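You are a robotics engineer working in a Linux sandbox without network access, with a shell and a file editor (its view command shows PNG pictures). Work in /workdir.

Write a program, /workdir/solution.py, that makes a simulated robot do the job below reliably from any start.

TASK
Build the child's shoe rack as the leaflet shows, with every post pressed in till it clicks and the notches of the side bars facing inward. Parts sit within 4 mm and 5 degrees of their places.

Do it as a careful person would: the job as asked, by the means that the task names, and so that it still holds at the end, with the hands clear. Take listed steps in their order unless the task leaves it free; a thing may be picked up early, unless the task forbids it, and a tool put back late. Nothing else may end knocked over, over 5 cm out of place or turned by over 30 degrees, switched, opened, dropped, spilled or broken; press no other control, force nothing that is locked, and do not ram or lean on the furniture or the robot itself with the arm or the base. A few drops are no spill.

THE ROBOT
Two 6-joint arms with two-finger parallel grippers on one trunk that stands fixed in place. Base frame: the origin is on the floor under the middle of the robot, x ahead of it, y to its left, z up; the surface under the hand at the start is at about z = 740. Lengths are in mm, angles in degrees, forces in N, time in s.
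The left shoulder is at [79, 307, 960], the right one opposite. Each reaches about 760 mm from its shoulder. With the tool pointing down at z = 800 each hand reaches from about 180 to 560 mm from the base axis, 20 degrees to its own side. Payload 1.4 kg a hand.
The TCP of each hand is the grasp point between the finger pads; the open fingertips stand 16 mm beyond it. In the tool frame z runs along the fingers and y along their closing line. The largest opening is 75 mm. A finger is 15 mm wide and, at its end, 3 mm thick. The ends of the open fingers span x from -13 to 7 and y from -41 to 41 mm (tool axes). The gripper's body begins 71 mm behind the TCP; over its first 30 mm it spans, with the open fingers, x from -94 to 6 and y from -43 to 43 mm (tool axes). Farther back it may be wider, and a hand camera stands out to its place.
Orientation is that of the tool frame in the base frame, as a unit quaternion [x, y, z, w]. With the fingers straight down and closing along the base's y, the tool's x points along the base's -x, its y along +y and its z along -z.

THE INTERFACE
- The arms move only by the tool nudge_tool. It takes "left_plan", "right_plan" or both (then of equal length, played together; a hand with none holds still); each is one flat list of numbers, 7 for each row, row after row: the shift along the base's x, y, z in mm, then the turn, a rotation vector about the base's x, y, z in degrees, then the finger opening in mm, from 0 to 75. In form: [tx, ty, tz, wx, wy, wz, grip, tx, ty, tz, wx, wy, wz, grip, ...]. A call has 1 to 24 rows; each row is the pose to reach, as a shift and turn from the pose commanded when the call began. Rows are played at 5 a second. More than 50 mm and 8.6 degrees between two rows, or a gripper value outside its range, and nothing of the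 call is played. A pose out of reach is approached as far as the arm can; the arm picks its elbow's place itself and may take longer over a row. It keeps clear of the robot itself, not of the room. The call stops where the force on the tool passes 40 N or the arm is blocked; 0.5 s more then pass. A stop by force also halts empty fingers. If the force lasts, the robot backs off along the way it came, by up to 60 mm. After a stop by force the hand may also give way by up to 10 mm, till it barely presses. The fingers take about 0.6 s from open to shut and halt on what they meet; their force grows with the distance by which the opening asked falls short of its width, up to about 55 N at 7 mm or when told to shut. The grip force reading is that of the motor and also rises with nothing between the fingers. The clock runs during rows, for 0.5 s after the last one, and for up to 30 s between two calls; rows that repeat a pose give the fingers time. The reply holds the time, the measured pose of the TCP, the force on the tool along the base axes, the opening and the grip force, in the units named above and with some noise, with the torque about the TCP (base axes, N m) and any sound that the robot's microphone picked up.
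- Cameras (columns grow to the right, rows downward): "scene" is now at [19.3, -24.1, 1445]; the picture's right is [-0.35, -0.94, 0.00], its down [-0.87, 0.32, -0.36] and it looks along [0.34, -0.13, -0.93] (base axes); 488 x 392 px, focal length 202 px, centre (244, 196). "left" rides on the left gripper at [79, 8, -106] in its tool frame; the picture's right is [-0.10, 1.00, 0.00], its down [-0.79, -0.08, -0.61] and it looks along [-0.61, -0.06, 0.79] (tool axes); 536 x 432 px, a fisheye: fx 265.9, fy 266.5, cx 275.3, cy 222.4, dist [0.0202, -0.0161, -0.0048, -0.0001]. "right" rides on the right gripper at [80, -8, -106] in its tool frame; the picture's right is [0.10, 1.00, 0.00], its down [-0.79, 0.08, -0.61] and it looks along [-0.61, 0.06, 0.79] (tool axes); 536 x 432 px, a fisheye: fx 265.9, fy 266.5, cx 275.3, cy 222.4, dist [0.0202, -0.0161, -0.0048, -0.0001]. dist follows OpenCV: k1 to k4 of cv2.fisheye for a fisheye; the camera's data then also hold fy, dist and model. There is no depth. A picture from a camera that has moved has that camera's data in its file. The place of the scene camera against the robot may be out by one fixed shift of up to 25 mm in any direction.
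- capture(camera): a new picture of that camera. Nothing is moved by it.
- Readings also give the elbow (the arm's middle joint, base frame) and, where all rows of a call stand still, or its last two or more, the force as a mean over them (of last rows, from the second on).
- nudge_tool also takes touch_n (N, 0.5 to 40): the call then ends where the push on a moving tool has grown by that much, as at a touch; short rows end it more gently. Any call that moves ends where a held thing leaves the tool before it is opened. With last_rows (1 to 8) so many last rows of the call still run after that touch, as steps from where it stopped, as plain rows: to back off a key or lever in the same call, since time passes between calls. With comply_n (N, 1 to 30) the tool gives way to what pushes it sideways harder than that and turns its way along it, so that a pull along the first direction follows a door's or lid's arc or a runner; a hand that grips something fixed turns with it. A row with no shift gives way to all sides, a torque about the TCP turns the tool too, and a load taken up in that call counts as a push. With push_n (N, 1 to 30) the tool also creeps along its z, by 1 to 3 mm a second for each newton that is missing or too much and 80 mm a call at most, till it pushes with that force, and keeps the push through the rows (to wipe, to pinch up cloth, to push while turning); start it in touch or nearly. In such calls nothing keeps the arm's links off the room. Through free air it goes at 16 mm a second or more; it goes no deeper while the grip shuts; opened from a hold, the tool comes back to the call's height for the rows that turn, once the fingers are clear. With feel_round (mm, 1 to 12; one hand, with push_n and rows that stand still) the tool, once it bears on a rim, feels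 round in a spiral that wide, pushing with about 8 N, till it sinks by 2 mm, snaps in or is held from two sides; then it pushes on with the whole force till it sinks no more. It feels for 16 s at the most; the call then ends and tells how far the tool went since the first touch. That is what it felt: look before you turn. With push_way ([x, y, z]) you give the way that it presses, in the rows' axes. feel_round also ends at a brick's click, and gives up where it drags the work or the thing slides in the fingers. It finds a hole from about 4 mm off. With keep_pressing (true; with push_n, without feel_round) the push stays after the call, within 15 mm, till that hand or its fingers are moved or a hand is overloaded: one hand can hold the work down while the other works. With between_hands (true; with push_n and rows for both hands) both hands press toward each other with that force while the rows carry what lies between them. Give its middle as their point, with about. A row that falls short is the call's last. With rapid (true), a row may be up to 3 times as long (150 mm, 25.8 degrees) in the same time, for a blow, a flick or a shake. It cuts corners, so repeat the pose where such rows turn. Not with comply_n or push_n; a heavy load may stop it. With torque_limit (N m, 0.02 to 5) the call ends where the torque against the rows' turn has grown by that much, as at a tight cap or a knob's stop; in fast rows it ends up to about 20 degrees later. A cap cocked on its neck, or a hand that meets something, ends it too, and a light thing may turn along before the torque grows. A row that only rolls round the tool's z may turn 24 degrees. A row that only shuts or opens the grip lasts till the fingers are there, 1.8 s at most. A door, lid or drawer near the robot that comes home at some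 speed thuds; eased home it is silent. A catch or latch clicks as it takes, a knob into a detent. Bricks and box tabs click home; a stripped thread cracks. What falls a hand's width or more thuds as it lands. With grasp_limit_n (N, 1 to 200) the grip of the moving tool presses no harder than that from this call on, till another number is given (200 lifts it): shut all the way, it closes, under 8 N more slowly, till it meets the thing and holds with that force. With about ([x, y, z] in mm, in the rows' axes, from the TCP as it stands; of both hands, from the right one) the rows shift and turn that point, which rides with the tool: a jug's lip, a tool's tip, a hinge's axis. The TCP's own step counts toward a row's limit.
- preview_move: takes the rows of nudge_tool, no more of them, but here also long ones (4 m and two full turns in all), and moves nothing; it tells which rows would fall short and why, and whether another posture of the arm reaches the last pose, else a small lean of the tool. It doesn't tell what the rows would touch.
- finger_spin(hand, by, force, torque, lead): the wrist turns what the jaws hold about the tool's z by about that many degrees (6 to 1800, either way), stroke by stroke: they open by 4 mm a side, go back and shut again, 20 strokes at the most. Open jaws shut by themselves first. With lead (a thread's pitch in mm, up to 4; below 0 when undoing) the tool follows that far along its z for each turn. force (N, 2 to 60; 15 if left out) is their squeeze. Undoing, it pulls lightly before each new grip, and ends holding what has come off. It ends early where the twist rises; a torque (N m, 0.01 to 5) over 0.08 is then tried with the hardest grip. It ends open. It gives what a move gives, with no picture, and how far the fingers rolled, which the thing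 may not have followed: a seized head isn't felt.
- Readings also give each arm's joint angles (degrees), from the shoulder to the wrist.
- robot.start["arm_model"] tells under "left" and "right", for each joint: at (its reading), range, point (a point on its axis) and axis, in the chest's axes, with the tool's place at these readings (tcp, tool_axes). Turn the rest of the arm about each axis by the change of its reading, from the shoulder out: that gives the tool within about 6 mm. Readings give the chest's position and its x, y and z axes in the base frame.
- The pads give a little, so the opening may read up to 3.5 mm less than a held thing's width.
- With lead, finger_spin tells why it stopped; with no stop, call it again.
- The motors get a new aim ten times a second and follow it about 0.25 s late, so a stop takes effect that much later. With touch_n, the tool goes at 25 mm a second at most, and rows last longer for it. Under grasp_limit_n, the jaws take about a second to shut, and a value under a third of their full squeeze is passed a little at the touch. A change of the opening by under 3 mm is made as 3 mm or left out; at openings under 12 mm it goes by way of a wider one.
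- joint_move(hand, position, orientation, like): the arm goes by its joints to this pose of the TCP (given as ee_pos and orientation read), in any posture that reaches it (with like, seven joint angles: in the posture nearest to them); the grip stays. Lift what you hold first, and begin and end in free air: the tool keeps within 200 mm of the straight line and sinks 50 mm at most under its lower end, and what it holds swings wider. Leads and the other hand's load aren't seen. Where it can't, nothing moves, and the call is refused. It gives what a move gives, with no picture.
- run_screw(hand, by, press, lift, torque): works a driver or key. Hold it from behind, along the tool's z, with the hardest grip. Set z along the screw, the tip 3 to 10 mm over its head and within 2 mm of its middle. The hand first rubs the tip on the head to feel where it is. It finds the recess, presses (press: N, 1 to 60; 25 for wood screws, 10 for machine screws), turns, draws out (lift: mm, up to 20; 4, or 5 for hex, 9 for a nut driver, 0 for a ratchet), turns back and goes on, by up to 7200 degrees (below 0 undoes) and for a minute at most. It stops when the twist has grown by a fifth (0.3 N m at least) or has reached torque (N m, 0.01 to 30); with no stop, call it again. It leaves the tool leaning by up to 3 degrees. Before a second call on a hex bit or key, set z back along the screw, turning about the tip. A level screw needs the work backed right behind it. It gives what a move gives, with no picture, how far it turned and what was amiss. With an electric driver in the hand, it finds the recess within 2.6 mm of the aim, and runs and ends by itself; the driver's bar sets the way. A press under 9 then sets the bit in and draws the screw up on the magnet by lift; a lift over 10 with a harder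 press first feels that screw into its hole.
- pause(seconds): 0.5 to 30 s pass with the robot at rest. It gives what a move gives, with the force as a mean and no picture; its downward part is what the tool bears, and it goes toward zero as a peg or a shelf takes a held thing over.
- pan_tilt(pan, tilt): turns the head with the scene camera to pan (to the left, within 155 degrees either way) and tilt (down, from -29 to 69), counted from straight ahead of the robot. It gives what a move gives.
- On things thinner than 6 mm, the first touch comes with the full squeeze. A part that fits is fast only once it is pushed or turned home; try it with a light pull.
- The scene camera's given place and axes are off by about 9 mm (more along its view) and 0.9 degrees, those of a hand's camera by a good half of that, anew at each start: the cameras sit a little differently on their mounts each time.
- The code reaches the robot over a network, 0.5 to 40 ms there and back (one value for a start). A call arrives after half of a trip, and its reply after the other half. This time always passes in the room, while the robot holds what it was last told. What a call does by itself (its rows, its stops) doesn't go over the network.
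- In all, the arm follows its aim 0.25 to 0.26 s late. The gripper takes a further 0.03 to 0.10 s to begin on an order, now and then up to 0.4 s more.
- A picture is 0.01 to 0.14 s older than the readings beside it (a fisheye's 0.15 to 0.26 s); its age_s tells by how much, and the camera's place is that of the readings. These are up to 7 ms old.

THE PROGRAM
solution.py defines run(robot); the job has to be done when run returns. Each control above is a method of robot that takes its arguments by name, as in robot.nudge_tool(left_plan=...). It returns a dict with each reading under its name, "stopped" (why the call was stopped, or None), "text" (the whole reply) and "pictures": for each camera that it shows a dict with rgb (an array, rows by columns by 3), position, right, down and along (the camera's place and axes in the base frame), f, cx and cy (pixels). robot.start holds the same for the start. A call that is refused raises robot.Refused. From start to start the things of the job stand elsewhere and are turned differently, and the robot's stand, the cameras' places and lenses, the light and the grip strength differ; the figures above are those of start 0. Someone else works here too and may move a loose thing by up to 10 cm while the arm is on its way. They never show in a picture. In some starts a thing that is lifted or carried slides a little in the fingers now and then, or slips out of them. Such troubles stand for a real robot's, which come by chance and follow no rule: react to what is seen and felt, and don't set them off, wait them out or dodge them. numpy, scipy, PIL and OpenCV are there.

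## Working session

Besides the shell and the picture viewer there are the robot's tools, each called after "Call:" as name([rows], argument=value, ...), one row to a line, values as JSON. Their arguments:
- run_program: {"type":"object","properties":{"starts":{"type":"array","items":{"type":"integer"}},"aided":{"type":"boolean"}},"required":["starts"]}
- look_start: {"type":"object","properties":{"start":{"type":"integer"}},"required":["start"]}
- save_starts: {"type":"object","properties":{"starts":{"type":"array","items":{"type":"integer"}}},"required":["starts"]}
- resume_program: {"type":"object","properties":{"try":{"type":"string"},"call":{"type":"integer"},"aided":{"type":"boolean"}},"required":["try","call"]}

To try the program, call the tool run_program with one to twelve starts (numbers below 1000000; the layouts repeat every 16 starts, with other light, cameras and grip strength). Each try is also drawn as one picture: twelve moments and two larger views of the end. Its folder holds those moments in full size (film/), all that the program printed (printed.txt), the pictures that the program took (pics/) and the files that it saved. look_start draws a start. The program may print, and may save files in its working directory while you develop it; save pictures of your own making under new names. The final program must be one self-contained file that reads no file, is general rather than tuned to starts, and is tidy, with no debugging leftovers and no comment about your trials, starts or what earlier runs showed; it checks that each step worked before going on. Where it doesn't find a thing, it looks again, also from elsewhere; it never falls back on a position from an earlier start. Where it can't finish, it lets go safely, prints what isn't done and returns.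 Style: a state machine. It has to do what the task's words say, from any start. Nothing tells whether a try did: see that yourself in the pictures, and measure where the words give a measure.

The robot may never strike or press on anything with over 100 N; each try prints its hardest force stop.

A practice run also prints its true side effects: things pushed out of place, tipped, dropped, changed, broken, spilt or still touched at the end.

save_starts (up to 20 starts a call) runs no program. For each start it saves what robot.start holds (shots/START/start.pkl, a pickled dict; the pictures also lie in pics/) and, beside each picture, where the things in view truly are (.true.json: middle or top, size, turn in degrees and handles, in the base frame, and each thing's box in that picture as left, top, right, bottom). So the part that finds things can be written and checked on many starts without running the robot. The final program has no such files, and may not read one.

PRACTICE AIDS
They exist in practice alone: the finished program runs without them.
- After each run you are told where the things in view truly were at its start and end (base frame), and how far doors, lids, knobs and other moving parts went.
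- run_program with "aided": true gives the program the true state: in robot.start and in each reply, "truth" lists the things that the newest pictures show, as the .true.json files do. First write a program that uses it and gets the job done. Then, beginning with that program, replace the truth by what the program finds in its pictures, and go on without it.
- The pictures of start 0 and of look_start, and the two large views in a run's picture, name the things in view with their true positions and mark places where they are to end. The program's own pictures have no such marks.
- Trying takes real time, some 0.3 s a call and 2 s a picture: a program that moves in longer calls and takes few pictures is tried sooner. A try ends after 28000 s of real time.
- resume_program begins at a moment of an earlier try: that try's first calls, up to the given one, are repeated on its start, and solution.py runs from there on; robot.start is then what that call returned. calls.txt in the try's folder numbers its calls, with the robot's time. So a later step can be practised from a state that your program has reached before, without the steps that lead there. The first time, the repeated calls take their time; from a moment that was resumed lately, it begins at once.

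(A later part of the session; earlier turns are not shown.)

View /workdir/v/a.png

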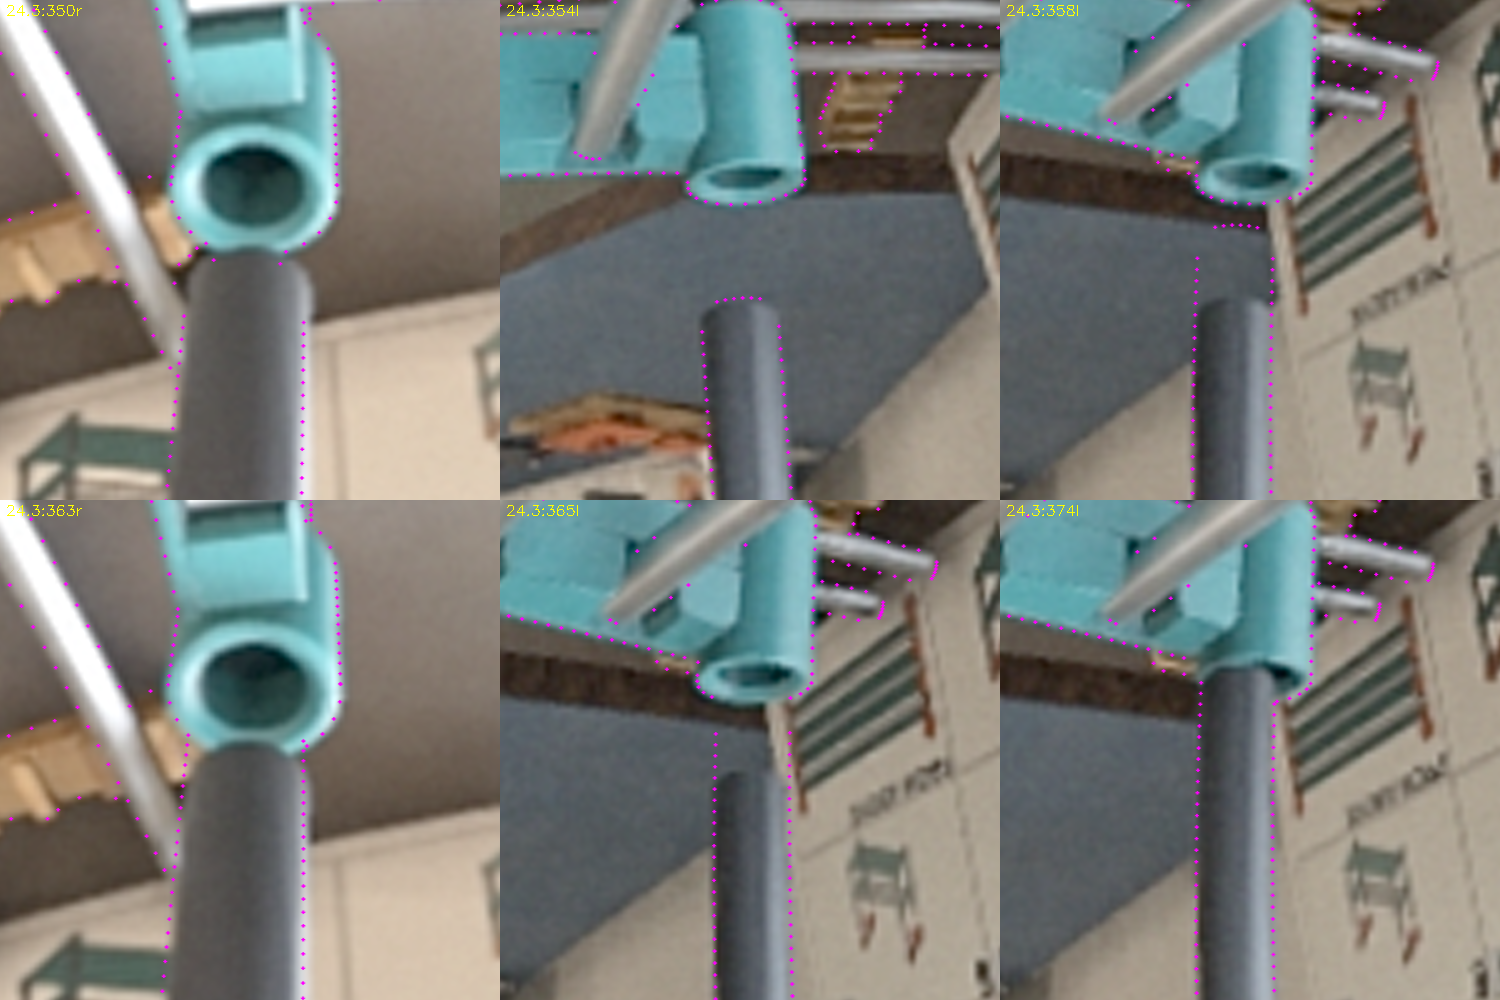

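```bash
cd /workdir; grep -H "left the tool\|slipped" runs/0[12]*/printed.txt | cut -c1-140; grep -c "press: " runs/02[24]*/trace.txt | grep -v ":0"; awk '/pick: right middle bar/{c++} c>=1' runs/024_start9/trace.txt | grep -v "choose\|carry" | cut -c1-170 | sed -e 's/known 2[01]//; s/stops so far: .//' | head -40
```

```text
runs/015_start4/printed.txt:right middle bar, pick: stopped in row 6 (left hand): the held thing left the tool; the commanded pose is now th
runs/015_start4/printed.txt:right middle bar, recover: the middle bar has slipped out of the fingers
runs/022_start7/printed.txt:lower far left post, pick: the middle bar has slipped out of the fingers
runs/024_start13/printed.txt:left top bar, pick: stopped in row 5 (left hand): the held thing left the tool; the commanded pose is now the m
runs/024_start13/printed.txt:left top bar, recover: the top bar has slipped out of the fingers
runs/024_start9/printed.txt:right middle bar, fit: stopped in row 10 (right hand): the held thing left the tool; the commanded pose is now t
runs/024_start9/printed.txt:right middle bar, recover: the middle bar has slipped out of the fingers
runs/024_start3/trace.txt:1
#200 pick: right middle bar ('right', 4.2, array([324.3,  -3.4, 763.9]), array([ 0.1, -0.2, -1. ]))
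      #202 t=308 left 12 rows [ 305.7  464.9 1022.2] F [3.4 3.1 1.8] w 45.4 
      #204 t=314 right 24 rows [304.6  -5.6 855.6] F [-0.9 -0.7  1.7] w 37.9 
      #206 t=317 right 11 rows [321.7 -13.3 817.6] F [-0.1 -0.3  1.6] w 37.9 
    look #207 right 0.2s  sh0:85/187 mi11:98/136 po6:89/18 ra20:107/27 | shelf [ 1.1  8.9 -0.2]; middle bar [1.1 7.6 0.2]
      #209 t=320 right 8 rows [322.2 -12.8 762.5] F [-0.4 -0.9  2.4] w 37.9 
      #210 t=321 right 2 rows [322.3 -12.8 762.3] F [-0.5 -0.6  4.8] w 17.6 
      #211 t=323 right 7 rows [323.8 -11.7 816.7] F [ 0.4 -0.1 -3.4] w 17.6 
#211 fit: right middle bar ('right', 0.1, array([ 468.2, -142.4,  871.3]), array([ 0.2,  0.1, -1. ]))
      #213 t=326 right 24 rows [380.  -58.8 876.3] F [-0.2  0.6 -2.3] w 0.0  | stopped in row 10 (right hand): the held thing left the tool; the commanded 
  TROUBLE stopped in row 10 (right hand): the held thing left the tool; the commanded pose is now the measured one
#213 recover: right middle bar 
  TROUBLE the middle bar has slipped out of the fingers
#213 recover: right middle bar 
      #214 t=327 right 2 rows [379.3 -59.1 875.9] F [ 0.1 -0.2  0.4] w 36.0 
#214 review: right middle bar 
      #216 t=331 left 15 rows [412.  181.4 966.2] F [-2.5  0.7  0. ] w 75.0 
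    look #217 left 0.8s  sh0:90/336 mi12:86/129 to14:95/40 ra2:73/41 po1:96/49 po3:83/54 po5:88/54 po7:84/82 po8:90/82 po4:47/84 ra20:95/53 ra19:95/30 ra15:40/25 
#218 pick: right middle bar ('right', 3.3, array([331.3, -14.4, 762.3]), array([ 0.3, -0.4, -0.9]))
      #220 t=335 right 11 rows [332.4 -24.8 814.5] F [ 0.4 -0.4  1.2] w 39.0 
    look #221 right 0.4s  sh0:81/64 mi11:34/79 ra2:47/30 ra20:93/44 ra15:91/32 | shelf [ 0.9  8.5 -0.3]; middle bar [-28.8  27.4 -10. ]
      #224 t=340 left 15 rows [ 313.   466.8 1025.1] F [ 0.5 -0.1 -2.1] w 75.0 
      #225 t=343 right 10 rows [331.6 -25.  853.6] F [ 0.1 -0.4  2.1] w 39.0 
    look #226 right 0.5s  sh0:80/152 mi11:39/82 ra2:61/36 ra20:99/82 ra19:98/45 ra15:87/37 | shelf [ 0.9  8.5 -0.3]; middle bar [-28.8  27.3 -10. ]
  TROUBLE the middle bar is not where it was
#227 recover: right middle bar 
#227 search: right middle bar 
      #229 t=349 right 16 rows [321.6 -74.3 953.4] F [-0.8  0.5 -3.4] w 75.0 
    look #230 right 0.7s  sh0:83/294 to14:96/78 ra2:89/91 to13:97/79 mi12:100/45 po6:50/84 po5:81/58 ra20:107/90 ra19:110/88 ra18:106/79 ra17:110/65 ra16:105/40 |
#231 search: right middle bar 
      #233 t=354 left 15 rows [ 341.4  179.3 1003.8] F [ 5.  -0.6  2.5] w 75.0 
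    look #234 left 0.9s  sh0:91/318 mi12:92/117 to14:99/82 ra2:67/54 po1:98/54 po5:98/52 po3:100/53 po7:90/82 po8:96/82 po4:42/84 ra20:103/75 ra19:99/60 ra18:94/3
#235 search: right middle bar 
      #237 t=360 right 14 rows [ 407.6 -101.6  939.7] F [5.2 3.4 1.5] w 75.0 
    look #238 right 0.6s  sh0:88/398 mi12:97/157 to14:95/145 to13:95/64 po1:93/44 po4:61/84 po5:87/62 po6:104/23 po3:94/62 | shelf [ 1.2  8.5 -0.2]
#239 search: right middle bar 
      #241 t=364 left 8 rows [244.5  40.2 989.5] F [-1.7  3.  -1.4] w 75.0 
    look #242 left 0.6s  sh0:89/351 ra2:73/75 po5:46/13 po4:67/84 ra20:98/69 ra19:96/63 ra18:89/59 ra17:94/50 ra16:87/45 po6:57/57 ra15:85/35 | shelf [ 1.1  8.6 -
#243 search: right middle bar 
      #245 t=370 right 18 rows [452.9 -75.3 965.3] F [-6.3 -5.  -3.6] w 75.0 
```

```bash
cd /workdir && wc -l src/*.py && cat src/h_job.py
```

```text
   230 src/a_geometry.py
   260 src/b_shapes.py
   221 src/c_belief.py
   589 src/d_sight.py
   145 src/e_room.py
   220 src/f_arm.py
   289 src/g_plan.py
   662 src/h_job.py
  2616 total
# ---------------------------------------------------------------- the job

FORCES = {POST: (16, 20, 24, 28), MIDDLE_BAR: (10,), TOP_BAR: (10,), RAIL: (4,)}
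RAIL_ENTRY = turn("y", -90) @ at(6.5 - RAIL.length / 2, 0, 3) @ turn("y", -3) @ at(RAIL.length / 2) @ turn("y", 90)
PECKS = np.vstack([0 * UP, 3 * RING[[0, 12, 4, 16, 8, 20]]])


class Seat:
    """Where a part belongs on the shelf, and how deep it goes in. It is done once a click or a look has borne that out."""

    def __init__(self, name, kind, T, depth):
        self.name, self.kind, self.pose, self.depth = name, kind, T, depth
        self.part, self.done = None, False
        self.tries = self.presses = self.relays = self.troubles = 0

    def empty(self):
        self.part, self.done, self.presses = None, False, 0


def leaflet():
    """The steps of the leaflet, each a list of seats. The shelf's x points to the robot's left, its y toward the robot."""
    steps = []
    for storey, (level, bar) in enumerate((("lower", MIDDLE_BAR), ("upper", TOP_BAR))):
        up = at(0, 0, storey * STOREY)
        sides, rows = (("left", 1), ("right", -1)), (("far", -1), ("middle", 0), ("near", 1))
        steps.append([Seat(f"{level} {row} {side} post", POST, up @ at(x * SOCKET_X, y * SOCKET_Y, POST_MIDDLE), 18)
                      for row, y in rows if y for side, x in sides])
        steps.append([Seat(f"{side} {bar.name}", bar, up @ at(x * SOCKET_X, 0, BAR_FOOT) @ turn("z", 90 + 90 * x), 18)
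                      for side, x in sides])
        steps.append([Seat(f"{level} {row} rail", RAIL, up @ at(0, y * NOTCH_PITCH, RAIL_MIDDLE) @ turn("y", 90), 15)
                      for row, y in rows])
    return steps


def feet(kind, T):
    """The lower end of an upright part, or both ends of a level one."""
    ends = apply(T, kind.ends)
    return ends[ends[:, 2] < ends[:, 2].min() + 50]


class Job:
    """The state machine. Each state is a method that returns the name of the next, or raises Trouble."""

    PATIENCE = 10
    PARKS = {"left": tool([300, 470, 1020], 35, 10), "right": tool([300, -470, 1020], -35, 10)}

    def __init__(self, robot):
        self.robot, self.belief, self.arms = robot, Belief(robot.start), {}
        self.room, self.sight = Room(self.belief), Sight(self.belief)
        self.planner = Planner(self.belief, self.room, self.sight, robot.start)
        for hand in HANDS:
            self.arms[hand] = Arm(robot, hand, self.belief, self.arms)
            self.sight.find_fingers(hand, [View(hand, robot.start["pictures"][hand])])
        self.steps = leaflet()
        self.seat, self.move, self.later_seat, self.stowed = self.steps[0][0], None, None, []
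        self.zones, self.reviews = {}, []

    def run(self, state="survey"):
        while state:
            try:
                state = getattr(self, state)()
            except Trouble as trouble:
                print(f"{self.seat.name}, {state}: {trouble}")
                if state in ("pick", "hand_over", "set_down", "fit", "lay"):
                    self.planner.shun(self.move, 6 if isinstance(trouble, NoWay) else 1)
                if state in ("fit", "lay", "secure", "press") and not isinstance(trouble, NoWay):
                    self.belief.shelf.misses = max(self.belief.shelf.misses, 1)
                self.seat.troubles += 1
                state = "finish" if self.seat.troubles > self.PATIENCE else "recover"

    # Getting about.

    def claim(self, hand, T, force=0):
        """The room that an arm needs at T; to press, it has to aim far below."""
        kin = self.belief.kin[hand]
        q = kin.inverse(T)
        bend = self.arms[hand].bend(q, T[:3, 3], -force * UP)
        return self.room.body(hand, q + np.outer([0, 0.35, 0.7, 1.05], bend), 40, self.belief.held(hand)).reshape(-1, 4)

    def reach(self, hand, T, opening=None, way=None, claim=None):
        """Takes a hand to T, exactly if the way in is given. The other hand makes room, also for what is claimed."""
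        belief, arm, other = self.belief, self.arms[hand], OTHER[hand]
        q = arm.kin.inverse(T)
        if arm.kin.margin(q) < 1:
            raise NoWay("a pose is out of reach")
        width = max(arm.width, opening or 0)
        may_park = not belief.held(other) and norm(between(belief.tool(other), self.PARKS[other])[:3]) > 60
        needed = np.vstack([self.claim(hand, T)] + ([] if claim is None else [claim]))
        crowded = may_park and ball_gaps(needed, self.room.body(other, belief.angles(other), WIDE)) < 20
        vias = None if crowded else self.room.route(hand, q, width)
        if vias is None and may_park and T is not self.PARKS[hand]:
            self.reach(other, self.PARKS[other])
        if vias is None:
            vias = self.room.route(hand, q, width)
        if vias is None:
            raise NoWay(f"the {hand} arm finds no free way")
        if opening:
            arm.opening = opening
        if way is None:
            arm.travel([*vias, q])
        else:
            arm.settle(T, way, vias)
        self.check_load(hand)

    def write_off(self, part):
        """The part is not where it was believed to be: it will have to be looked for."""
        for seat in itertools.chain(*self.steps):
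            if seat.part is part:
                seat.empty()
        self.belief.lose(part)

    def check_load(self, hand):
        part = self.belief.held(hand)
        if part and self.arms[hand].width < part.kind.width - 7:
            self.write_off(part)
            raise Trouble(f"the {part.kind.name} has slipped out of the fingers")

    def let_go(self, move, way):
        arm = self.arms[move.hand]
        arm.grip(move.opening)
        arm.withdraw(-way, HOVER)

    # Looking.

    def look(self, hand):
        """Takes a picture, corrects the belief by it, and looks in it for whatever is missing or has been moved."""
        belief = self.belief
        self.arms[hand].wait()
        view = self.sight.view(hand, self.robot.capture(camera=hand)["pictures"][hand])
        self.sight.follow_known(view)
        self.sight.discover(view, (self.room.window - 480, self.room.window + 10))
        for thing in belief.known():
            if thing.misses >= 3 and thing.kind.width and not (thing.built or thing.hand):
                self.write_off(thing)
        if self.room.low is not None:
            self.room.take_stock()
        return view

    def look_at(self, hand, points, distance, **wishes):
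        T = self.planner.lookout(hand, points, distance, **wishes)
        if T is None:
            return None
        try:
            self.reach(hand, T, WIDE)
        except NoWay:
            return None
        return self.look(hand)

    def look_over(self, hand, zone):
        """Looks at a patch of the table, each time from another side."""
        points = np.array([[min(zone[0] + x, self.room.window), zone[1] + y, TABLE + 20]
                           for x in (-110, 0, 110) for y in (-110, 0, 110)])
        view = self.look_at(hand, points, 330, unlike=self.zones[zone])
        self.zones[zone].append(self.belief.camera(hand)[:3, 3])
        return view

    def misfit(self, part, place):
        """From each foot of a part to where it belongs."""
        gaps = feet(part.kind, place)[None] - feet(part.kind, self.belief.where(part))[:, None]
        return gaps[np.arange(len(gaps)), norm(gaps).argmin(1)]

    def unsure(self, part, axes=slice(0, 2)):
        """How well the feet of a part are known against the shelf, in mm: sideways unless other axes are named."""
        T = self.belief.where(part)
        doubt = self.belief.doubt(part, self.belief.thing_moves(self.belief.shelf))
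        return max(np.sqrt(np.diag(carried(doubt, T, at(*foot)))[axes].sum()) for foot in feet(part.kind, T))

    def watch(self, hand, part, **wishes):
        """The hand looks at the feet of a post or bar, and at what bears them, from the side: along the jaws if it is held."""
        T = self.belief.where(part)
        across = self.belief.tool(part.hand)[:3, 1] if part.hand else T[:3, 0]
        rises, distance = ((-25, 0, 15), 210) if part.kind is POST else ((-100, -25, 0, 15), 240)
        points = np.vstack([feet(part.kind, T) + rise * UP for rise in rises])
        return self.look_at(hand, points, distance, across=across, part=part, **wishes)

    def empty_notches(self, bar, seats):
        """Those seats of rails whose notch in the bar looks empty from two places, and filled from none.

        The notches are seen best from low down in front of the rack, where the farther arm gets more easily.
        """
        belief, eyes, readings = self.belief, [], {seat: [] for seat in seats}
        farther = max(HANDS, key=lambda hand: norm(belief.kin[hand].points[0] - belief.shelf.pose[:3, 3]))
        for hand in (farther, farther, OTHER[farther], farther):
            doubted = [seat for seat in seats if min(readings[seat], default=1) > 0.55]
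            if not doubted:
                break
            points = apply(bar.pose, [(x, y, 26) for x in (0, 30) for y in (-SOCKET_Y, 0, SOCKET_Y)])
            way = unit(0.65 * bar.pose[:3, 0] + belief.shelf.pose[:3, 1] + 0.55 * UP)
            view = self.look_at(hand, points, 240, across=8 * way, unlike=eyes)
            eyes.append(belief.camera(hand)[:3, 3])
            for seat in doubted if view and not bar.misses else ():
                readings[seat] += self.sight.bareness(view, bar, seat.part, belief.shelf.pose @ seat.pose)
        return [seat for seat, values in readings.items() if len(values) > 1 and min(values) > 0.65]

    # Taking hold.

    def take_hold(self, move):
        """Comes up to a part, looks whether it still is where it was, and grips it."""
        belief, arm, part = self.belief, self.arms[move.hand], move.part
        way = way_in(move.action, move.tool)
        T = moved_with(part.kind, move.place, belief.where(part), move.tool)
        claim = self.claim(move.hand, T, FORCES[part.kind][-1] * (move.action == "press"))
        self.reach(move.hand, shifted(T, -HOVER * way), move.opening, way, claim)
        if not part.base:
            self.belief.unsettle(part)
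        seen = part.seen
        self.look(move.hand)
        if part.pose is not None and part.seen == seen and (part.misses or not part.built):
            self.reach(move.hand, shifted(T, -(HOVER + 35) * way), way=way)
            self.look(move.hand)
        if part.pose is None or part.misses:
            if part.pose is not None and not part.hand and not self.belief.shelf.misses:
                self.write_off(part)
            raise Trouble(f"the {part.kind.name} is not where it was")
        before, T = T, moved_with(part.kind, move.place, belief.where(part), move.tool)
        if norm(between(before, T) * [1, 1, 1, 60, 60, 60]) > 22:
            raise Trouble(f"the {part.kind.name} has been moved")
        for _ in range(3):
            arm.settle(T, way)
            if norm(between(belief.tool(move.hand), T)[:3]) < 2.5:
                break
        arm.grip(0)
        if arm.width < part.kind.width - 7:
            self.let_go(move, way)
            if part.built:
                self.write_off(part)
            raise Trouble(f"the fingers missed the {part.kind.name}")

    def lay_in_jaws(self, part):
        """The jaws have squared the part up, unless their opening shows that it sits askew."""
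        across = np.abs(part.pose[1, :3])
        width = part.kind.width if part.kind.round or across[0] > across[2] else 25.3
        if self.arms[part.hand].width < width - 0.3:
            self.belief.clamp(part)
        else:
            self.belief.loosen(part, self.belief.tool(part.hand), spread(2.5, 4))
            self.look(part.hand)

    # Putting in.

    def goal(self, place, shift):
        """The pose of the hand that brings its part to a shifted place, both given in the shelf's axes."""
        move, place = self.move, self.belief.shelf.pose @ shifted(place, shift)
        return moved_with(move.part.kind, move.tool @ move.part.pose, place, move.tool)

    def come_over(self, place):
        """Brings the held part over its seat and looks at the rack from that hand. Returns the room that the arm needs."""
        move, seat = self.move, self.seat
        claim = self.claim(move.hand, self.goal(seat.pose, 0), FORCES[seat.kind][-1])
        self.reach(move.hand, self.goal(place, (seat.depth + 28) * UP), way=-UP, claim=claim)
        self.belief.unsettle(move.part)
        self.belief.unsettle(self.belief.shelf, 0.4)
        self.look(move.hand)
        return claim

    def check_goal(self):
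        move, T = self.move, self.goal(self.seat.pose, 0)
        if self.belief.shelf.misses:
            raise Trouble("the shelf is not where it was")
        cost = self.planner.rate(move.hand, T[None], move.opening, "fit", move.part)[0]
        if norm(between(move.tool, T)[:3]) > 25 or np.isinf(cost):
            raise Trouble(f"the {move.part.kind.name} or the shelf has moved")

    def hover(self, place, height, good, lined_up=False):
        """Settles at a height over a place till the held part is in line with it, to about so many mm."""
        hand, part = self.move.hand, self.move.part
        for again in range(4):
            off = norm(self.misfit(part, self.belief.shelf.pose @ place)[:, :2]).max()
            if (again or lined_up) and off < good + 0.15 * again:
                break
            self.arms[hand].settle(self.goal(place, height * UP), -UP)
            self.check_load(hand)

    def height(self):
        """How far the held part is above its seat, on the whole."""
        return -self.misfit(self.move.part, self.belief.shelf.pose @ self.seat.pose)[:, 2].mean()

    def lower(self, place, height):
        """Lowers the held part from a height into its seat; whether it went in. A post first feels for its socket."""
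        arm, seat = self.arms[self.move.hand], self.seat
        if seat.kind is POST:
            arm.glide(self.goal(place, (seat.depth - 10) * UP), -UP, height - seat.depth + 10, 4.5)
            height = seat.depth - 10
            if self.height() > height + 5:
                return False
        arm.glide(self.goal(place, -0.5 * UP), -UP, height, 4.5)
        if seat.kind is POST:
            return arm.clicks or self.height() < 7
        return self.is_seen_in() or self.push_on(8) or self.push_on(14)

    def push_on(self, force):
        """Pushes a bar that has caught on its way down the posts; whether that brings it home."""
        belief, arm = self.belief, self.arms[self.move.hand]
        gaps = self.misfit(self.move.part, belief.shelf.pose @ self.seat.pose)
        if belief.shelf.misses or norm(gaps[:, :2]).max() > 6 or np.ptp(gaps[:, 2]) > 14:
            return False
        arm.press(arm.q, belief.tool(arm.hand)[:3, 3], force)
< truncated lines 308-372 >
...rs from the hands."""
        belief, room = self.belief, self.room
        for hand in HANDS:
            self.reach(hand, self.PARKS[hand], WIDE)
        for head in (None, (0, 58), (-15, 66), (15, 50)):
            if head:
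                self.robot.pan_tilt(pan=head[0], tilt=head[1])
            overview = self.sight.view("scene", self.robot.capture(camera="scene")["pictures"]["scene"])
            self.sight.discover(overview, (150, 700))
            if belief.shelf.pose is not None:
                break
        else:
            raise Trouble("the shelf is not to be seen")
        room.window, room.leaflet_end = self.sight.back_of_table(overview) + [-15, 15]
        x, y = belief.shelf.pose[:2, 3]
        zones = [(x, y + 130), (x - 90, y + 330), (x + 100, y + 330), (x, y - 130), (x - 60, y - 330), (x + 60, y - 330),
                 (x, y + 500), (x - 130, y), (x + 130, y)]
        self.zones = {zone: [] for zone in zones}
        for hand, tour in (("left", zones[:3]), ("right", zones[3:6])):
            views = [view for view in (self.look_over(hand, zone) for zone in tour) if view]
            if not views or not self.sight.find_fingers(hand, views):
                raise Trouble(f"the {hand} camera doesn't make out its fingers")
        for zone in zones[6:] + zones[:3]:
            if len(belief.known()) < len(KIT):
                self.look_over("left" if zone[1] >= y else "right", zone)
        if any(store.pose is None for store in belief.of(*STORES)):
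            raise Trouble("the post block or the rail holder is not to be seen")
        room.window, room.leaflet_end = self.sight.back_of_table(overview) + [-8, 8]
        room.take_stock()
        return "choose"

    def choose(self):
        """Picks the next seat in the leaflet's order, and the part and hand for it."""
        if self.room.low is None:
            return "survey"
        if self.belief.shelf.misses:
            return "review"
        if any(self.belief.held(hand) for hand in HANDS):
            return "carry"
        seats = next((left for left in ([s for s in step if not s.done] for step in self.steps) if left), None)
        if not seats:
            return "finish"
        self.seat = min(seats, key=lambda seat: (seat.part is None) != (seat.kind is RAIL))
        self.planner.whim, self.planner.daring = 0.7 * min(self.seat.troubles, 3), max(self.seat.troubles - 2, 0)
        if any(t.pose is None and t.searches < 2 for t in self.belief.things):
            return "search"
        if self.seat.part:
            return {POST: "press", RAIL: "check_rails"}.get(self.seat.kind, "check_bar")
        self.later_seat, self.move = self.rescue() or (None, None)
        if self.move:
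            return "pick"
        parts = self.loose(self.seat.kind)
        parts = [part for part in parts if part.base is self.belief.shelf] or parts
        if not parts:
            return "search"
        surcharges = self.planner.standing_aside(parts, self.loose(MIDDLE_BAR)) if self.seat.kind is POST else None
        self.seat, self.move = self.planner.pick(parts, seats if self.seat.kind in BARS else [self.seat], surcharges)[0]
        if np.isinf(self.move.cost):
            if any(t.pose is None for t in self.belief.of(self.seat.kind)):
                return "search"
            raise Trouble(f"no hand can bring a {self.seat.kind.name} there")
        return "pick"

    def review(self):
        """Looks at the shelf from above, where it may have been pushed."""
        shelf = self.belief.shelf
        free = [hand for hand in HANDS if not self.belief.held(hand)]
        hand = free[len(self.reviews) % len(free)]
        self.belief.unsettle(shelf, 2)
        points = apply(shelf.pose, [(1.2 * x, 1.5 * y, 20) for x, y in SOCKETS + [(0, 0)]])
        self.look_at(hand, points, 350, unlike=self.reviews[-4:])
        self.reviews.append(self.belief.camera(hand)[:3, 3])
        if shelf.misses:
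            raise Trouble("the shelf is not where it was")
        return "choose"

    def search(self):
        """Looks over the table for a missing part, first where it was last seen."""
        part = min((t for t in self.belief.things if t.pose is None), key=lambda t: t.searches)
        part.searches += 1
        self.seat.troubles += part.searches % 4 == 0
        if self.seat.troubles > self.PATIENCE:
            raise Trouble(f"no {self.seat.kind.name} is to be found")
        self.zones.setdefault(tuple(part.last_seen), [])
        zone = min(self.zones, key=lambda z: norm(z - part.last_seen) + 130 * len(self.zones[z]))
        self.look_over("left" if zone[1] + 30 * (-1) ** part.searches > 0 else "right", zone)
        return "choose"

    def pick(self):
        move = self.move
        self.take_hold(move)
        store = move.part.base
        self.belief.hand_to(move.part, move.hand)
        if store:
            self.belief.unsettle(store, 0.6)
        self.arms[move.hand].withdraw(UP, HOVER)
        self.check_load(move.hand)
        self.lay_in_jaws(move.part)
        return "carry"

    def carry(self):
        part = next(self.belief.held(hand) for hand in HANDS if self.belief.held(hand))
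        if part.kind is self.seat.kind:
            self.move = self.planner.carry(part, self.seat)
        else:
            self.move = self.planner.stow(part, self.later_seat, self.future_of(part.kind)[1])
        if np.isinf(self.move.cost):
            self.lay_aside(part)
            raise Trouble(f"the {part.kind.name} is held so that it can't be fitted")
        self.seat.relays += self.move.action != "fit"
        if self.seat.relays > 6:
            self.seat.relays -= 3
            raise Trouble(f"the {part.kind.name} is passed on again and again")
        return "lay" if self.move.action == "fit" and part.kind is RAIL else self.move.action

    def hand_over(self):
        move, part = self.move, self.move.part
        self.reach(move.hand, move.tool)
        self.belief.unsettle(part)
        self.look(move.hand)
        self.take_hold(move.partner)
        self.belief.hand_to(part, move.partner.hand)
        self.let_go(move, way_in("meet", move.tool))
        self.check_load(move.partner.hand)
        self.lay_in_jaws(part)
        return "carry"

    def set_down(self):
        """Stands a bar on the table, to take it anew with another grasp or hand."""
        belief, move, part = self.belief, self.move, self.move.part
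        self.reach(move.hand, shifted(move.tool, HOVER * UP), way=-UP, claim=self.claim(move.hand, move.tool))
        self.belief.unsettle(part)
        self.look(move.hand)
        T = shifted(move.place @ inv(part.pose), -UP)
        if self.room.clearance(move.hand, belief.kin[move.hand].inverse(T), move.opening) < -4:
            raise Trouble("the bar has slid in the fingers")
        self.arms[move.hand].settle(T, -UP)
        belief.put(part, move.place, spread([2, 2, 0.2], [0.2, 0.2, 2]), belief.shelf)
        part.base = None
        self.let_go(move, way_in("pick", move.tool))
        return "choose"

    def fit(self):
        """Lines the held post or bar up over its seat by both cameras, and lowers it in; if need be, a little aside."""
        move, seat, part = self.move, self.seat, self.move.part
        claim, watcher, eyes = self.come_over(seat.pose), OTHER[move.hand], []
        for _ in range(3):
            seen = part.seen
            self.watch(watcher, part, unlike=eyes, avoid=claim)
            eyes.append(self.belief.camera(watcher)[:3, 3])
            if part.seen > seen and self.unsure(part) < 1.6 and self.unsure(part, [2]) < 3:
                break
        if self.unsure(part) > 2.8 + 0.5 * seat.troubles:
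            raise Trouble(f"the {part.kind.name} and its seat are not seen well enough")
        self.check_goal()
        height = seat.depth + np.clip(4 + 2 * self.unsure(part, [2]), 7, 15)
        self.hover(seat.pose, height, 1.0)
        self.belief.unsettle(part, 0.3)
        self.look(move.hand)
        self.look(watcher)
        self.arms[move.hand].take_clicks()
        seat.tries += 1
        for peck in PECKS if part.kind is POST else [PECKS[max(seat.tries - 2, 0) % len(PECKS)]]:
            self.hover(shifted(seat.pose, peck), height, 1.0, not peck.any())
            if self.lower(shifted(seat.pose, peck), height):
                return "secure"
            self.arms[move.hand].withdraw(UP, height - self.height() + 8)
            self.belief.unsettle(part, 0.5)
            self.look(watcher)
        raise Trouble(f"the {part.kind.name} doesn't go in")

    def lay(self):
        """A rail goes in with one end first, slides on till that end touches the back of its notch, and is then levelled."""
        seat, arm = self.seat, self.arms[self.move.hand]
        place = shifted(seat.pose, 1.3 * PECKS[max(seat.tries - 1, 0) % len(PECKS)])
        entry, height = place @ RAIL_ENTRY, seat.depth + 11
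        self.come_over(entry)
        self.check_goal()
        self.hover(entry, height, 2.0)
        seat.tries += 1
        arm.glide(self.goal(entry, -0.5 * UP), -UP, height, 4.5)
        arm.shove(self.goal(entry, [-14, 0, 0]))
        arm.shove(self.goal(place, [-5, 0, -2]))
        if self.height() > 11:
            raise Trouble("the rail doesn't go in")
        return "secure"

    def secure(self):
        """The part is in its seat: it is pressed home, and the hand lets go."""
        belief, move, seat, part = self.belief, self.move, self.seat, self.move.part
        if part.kind is not RAIL:
            self.push_home(move.hand)
        if part.kind is POST and not seat.done and not self.is_seen_in():
            seat.empty()
            raise Trouble("the post has missed its socket")
        belief.put(part, belief.shelf.pose @ seat.pose, SEATED, belief.shelf)
        seat.part, part.built, part.side = part, True, 9
        self.planner.shunned.clear()
        self.let_go(move, -UP)
        belief.unsettle(belief.shelf, 1 if part.kind is RAIL else 0.5)
        return "choose"

    def press(self):
        """Takes hold of a post that has not clicked, or of a bar that stands too high, and presses it again."""
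        seat = self.seat
        if seat.presses >= 3:
            print(f"{seat.name}: pressed three times, but it is not sure that it is home")
            seat.done = True
            return "choose"
        move = self.move = self.planner.easiest(seat.part, "press")
        if np.isinf(move.cost):
            raise Trouble("no hand can press it")
        self.take_hold(move)
        self.push_home(move.hand)
        self.let_go(move, -UP)
        return "choose"

    def check_bar(self):
        """Measures whether a bar has sunk all the way onto both its posts."""
        belief, seat, bar = self.belief, self.seat, self.seat.part
        belief.put(bar, belief.shelf.pose @ seat.pose, spread([1, 1, 4], [2, 1, 0.5]), belief.shelf)
        watcher, eyes = OTHER[self.move.hand], []
        self.look(watcher)
        for hand in (watcher, OTHER[watcher], watcher):
            high = self.misfit(bar, belief.shelf.pose @ seat.pose)[:, 2].min() < -3
            if bar.misses or self.unsure(bar, [2]) > 1.5 or high:
                self.watch(hand, bar, unlike=eyes)
                eyes.append(belief.camera(hand)[:3, 3])
        if bar.misses > 2 and not belief.shelf.misses:
            self.write_off(bar)
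            raise Trouble(f"the {bar.kind.name} is not on its posts")
        if high:
            return "press"
        belief.put(bar, belief.shelf.pose @ seat.pose, SEATED, belief.shelf)
        seat.done = True
        return "choose"

    def check_rails(self):
        """Looks into the notches of both bars. A rail that rides on a bar is to be laid anew."""
        belief = self.belief
        step = next(i for i, step in enumerate(self.steps) if self.seat in step)
        seats = [seat for seat in self.steps[step] if not seat.done]
        left, right = (self.empty_notches(bar.part, seats) for bar in self.steps[step - 1])
        for seat in seats:
            seat.done = seat not in left + right
        if left or right:
            seat = self.seat = (left + right)[0]
            lean, rail = (seat in left) - (seat in right), seat.part
            place = shifted(seat.pose, [4 * lean, 0, 14 - 7 * abs(lean)]) @ turn("y", -2.5 * lean)
            belief.put(rail, belief.shelf.pose @ place, SEATED, belief.shelf)
            rail.built = False
            seat.empty()
            raise Trouble("the rail doesn't lie in its notches")
        return "choose"

    def recover(self):
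        """Frees the hands from wherever they are, so that the job can be planned anew."""
        for hand, arm in self.arms.items():
            self.check_load(hand)
            part = self.belief.held(hand)
            if not part and arm.opening == 0:
                arm.grip(max(36, arm.width + 20))
            gap = self.room.clearance(hand, self.belief.angles(hand), arm.width, part)
            if gap < 10:
                near_other = gap < self.room.clearance(hand, self.belief.angles(hand), arm.width, part, alone=True)
                with contextlib.suppress(Trouble):
                    arm.withdraw(-self.belief.tool(hand)[:3, 2] if near_other else UP, 45)
        return "choose"

    def lay_aside(self, part):
        """Lowers a held part onto a free place on the table, and lets go."""
        hand, room = part.hand, self.room
        kin = self.belief.kin[hand]
        for x, y, azimuth, tilt in self.planner.random.uniform([*room.low, -90, 0], [*room.high, 90, 45], (400, 4)):
            T = tool([x, y, TABLE], azimuth, tilt)
            balls = np.vstack([moved_balls(T @ part.pose, part.kind.balls), moved_balls(T, hand_balls(40)[0])])
            T = shifted(T, (TABLE + 2 - np.min(balls[:, 2] - balls[:, 3])) * UP)
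            q = kin.inverse(np.array([shifted(T, rise * UP) for rise in (0, 15, HOVER)]))
            if kin.margin(q).min() > 8 and room.clearance(hand, q[1:], 40, part, alone=True).min() > 14:
                self.reach(hand, shifted(T, HOVER * UP), way=-UP, claim=self.claim(hand, T))
                self.arms[hand].settle(T, -UP)
                self.write_off(part)
                self.let_go(Move(0, "set_down", hand, part, None, T, 40), -UP)
                return

    def finish(self):
        """Puts down what is still held, takes the hands away and says what is not done."""
        for hand in HANDS:
            try:
                self.recover()
                if self.belief.held(hand):
                    self.lay_aside(self.belief.held(hand))
                self.reach(hand, self.PARKS[hand])
            except Trouble as trouble:
                print(f"the {hand} hand is not parked: {trouble}")
        missing = [seat.name for step in self.steps for seat in step if not seat.done]
        print("Not done: " + ", ".join(missing) if missing else "The rack is built.")


def run(robot):
    Job(robot).run()
```

```bash
cd /workdir && sed -n 300,378p src/h_job.py
```

```text
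    def is_seen_in(self):
        """Whether the held part has sunk into its seat; it may have tipped or missed, which only a picture tells."""
        belief, part = self.belief, self.move.part
        belief.jolt(part.hand)
        belief.unsettle(part, 0.6)
        belief.unsettle(belief.shelf, 0.4)
        self.look(OTHER[part.hand])
        belief.jolt(part.hand)
        return norm(self.misfit(part, belief.shelf.pose @ self.seat.pose)).max() < 7.5 and not belief.shelf.misses

    def push_home(self, hand):
        """Presses a post ever harder till it clicks; a bar only needs a light push."""
        arm, seat = self.arms[hand], self.seat
        q, seat.presses = arm.q, seat.presses + 1
        try:
            for force in FORCES[seat.kind]:
                if not arm.clicks:
                    arm.press(q, self.belief.tool(hand)[:3, 3], force)
        except Trouble as trouble:
            print(f"{seat.name}: {trouble}")
        seat.done = arm.take_clicks() > 0 and seat.kind is POST
        arm.relax(q)
        self.belief.unsettle(self.belief.shelf, 0.7)

    # Thinking ahead.

    def future_of(self, kind):
        """The seats for a kind of bar; and which seats will be filled, and which loose kinds used up, by its turn."""
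        step = next(i for i, step in enumerate(self.steps) if step[0].kind is kind)
        filled = [seat for seat in itertools.chain(*self.steps[:step]) if not seat.part]
        return self.steps[step], (filled, (POST, MIDDLE_BAR) if kind is TOP_BAR else ())

    def loose(self, *kinds):
        return [t for t in self.belief.of(*kinds) if t.pose is not None and not t.built]

    def rescue(self):
        """A seat and a move that takes up its bar ahead of its turn, or None.

        A bar is moved if the growing rack would put it out of reach, or if, once its posts are in,
        it would have to be set down and taken anew.
        """
        for kind in BARS:
            bars, (seats, future) = self.loose(kind), self.future_of(kind)
            due = future[0] == self.steps[self.steps.index(seats) - 1]
            with self.room.foreseen(*future):
                later = [self.planner.easiest(bar, "pick").cost for bar in bars if future[0]]
            urgent = [bar for bar, cost in zip(bars, later) if self.stowed.count(bar) < 3
                      and (due or cost > self.planner.easiest(bar, "pick").cost + 5)]
            with self.room.foreseen(*future):
                plans = self.planner.pick(bars, seats) if urgent else ()
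            for seat, plan in plans:
                if plan.part in urgent and plan.cost > self.planner.CHEAP:
                    move = self.planner.stow(plan.part, seat, future)
                    if move.cost < plan.cost + (1.5 if due else -3):
                        self.stowed.append(plan.part)
                        return seat, move
        return None

    # The states.

    def survey(self):
        """Finds the shelf from the head, then the other things and the arms' errors from the hands."""
        belief, room = self.belief, self.room
        for hand in HANDS:
            self.reach(hand, self.PARKS[hand], WIDE)
        for head in (None, (0, 58), (-15, 66), (15, 50)):
            if head:
                self.robot.pan_tilt(pan=head[0], tilt=head[1])
            overview = self.sight.view("scene", self.robot.capture(camera="scene")["pictures"]["scene"])
            self.sight.discover(overview, (150, 700))
            if belief.shelf.pose is not None:
                break
        else:
            raise Trouble("the shelf is not to be seen")
        room.window, room.leaflet_end = self.sight.back_of_table(overview) + [-15, 15]
        x, y = belief.shelf.pose[:2, 3]
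        zones = [(x, y + 130), (x - 90, y + 330), (x + 100, y + 330), (x, y - 130), (x - 60, y - 330), (x + 60, y - 330),
                 (x, y + 500), (x - 130, y), (x + 130, y)]
```

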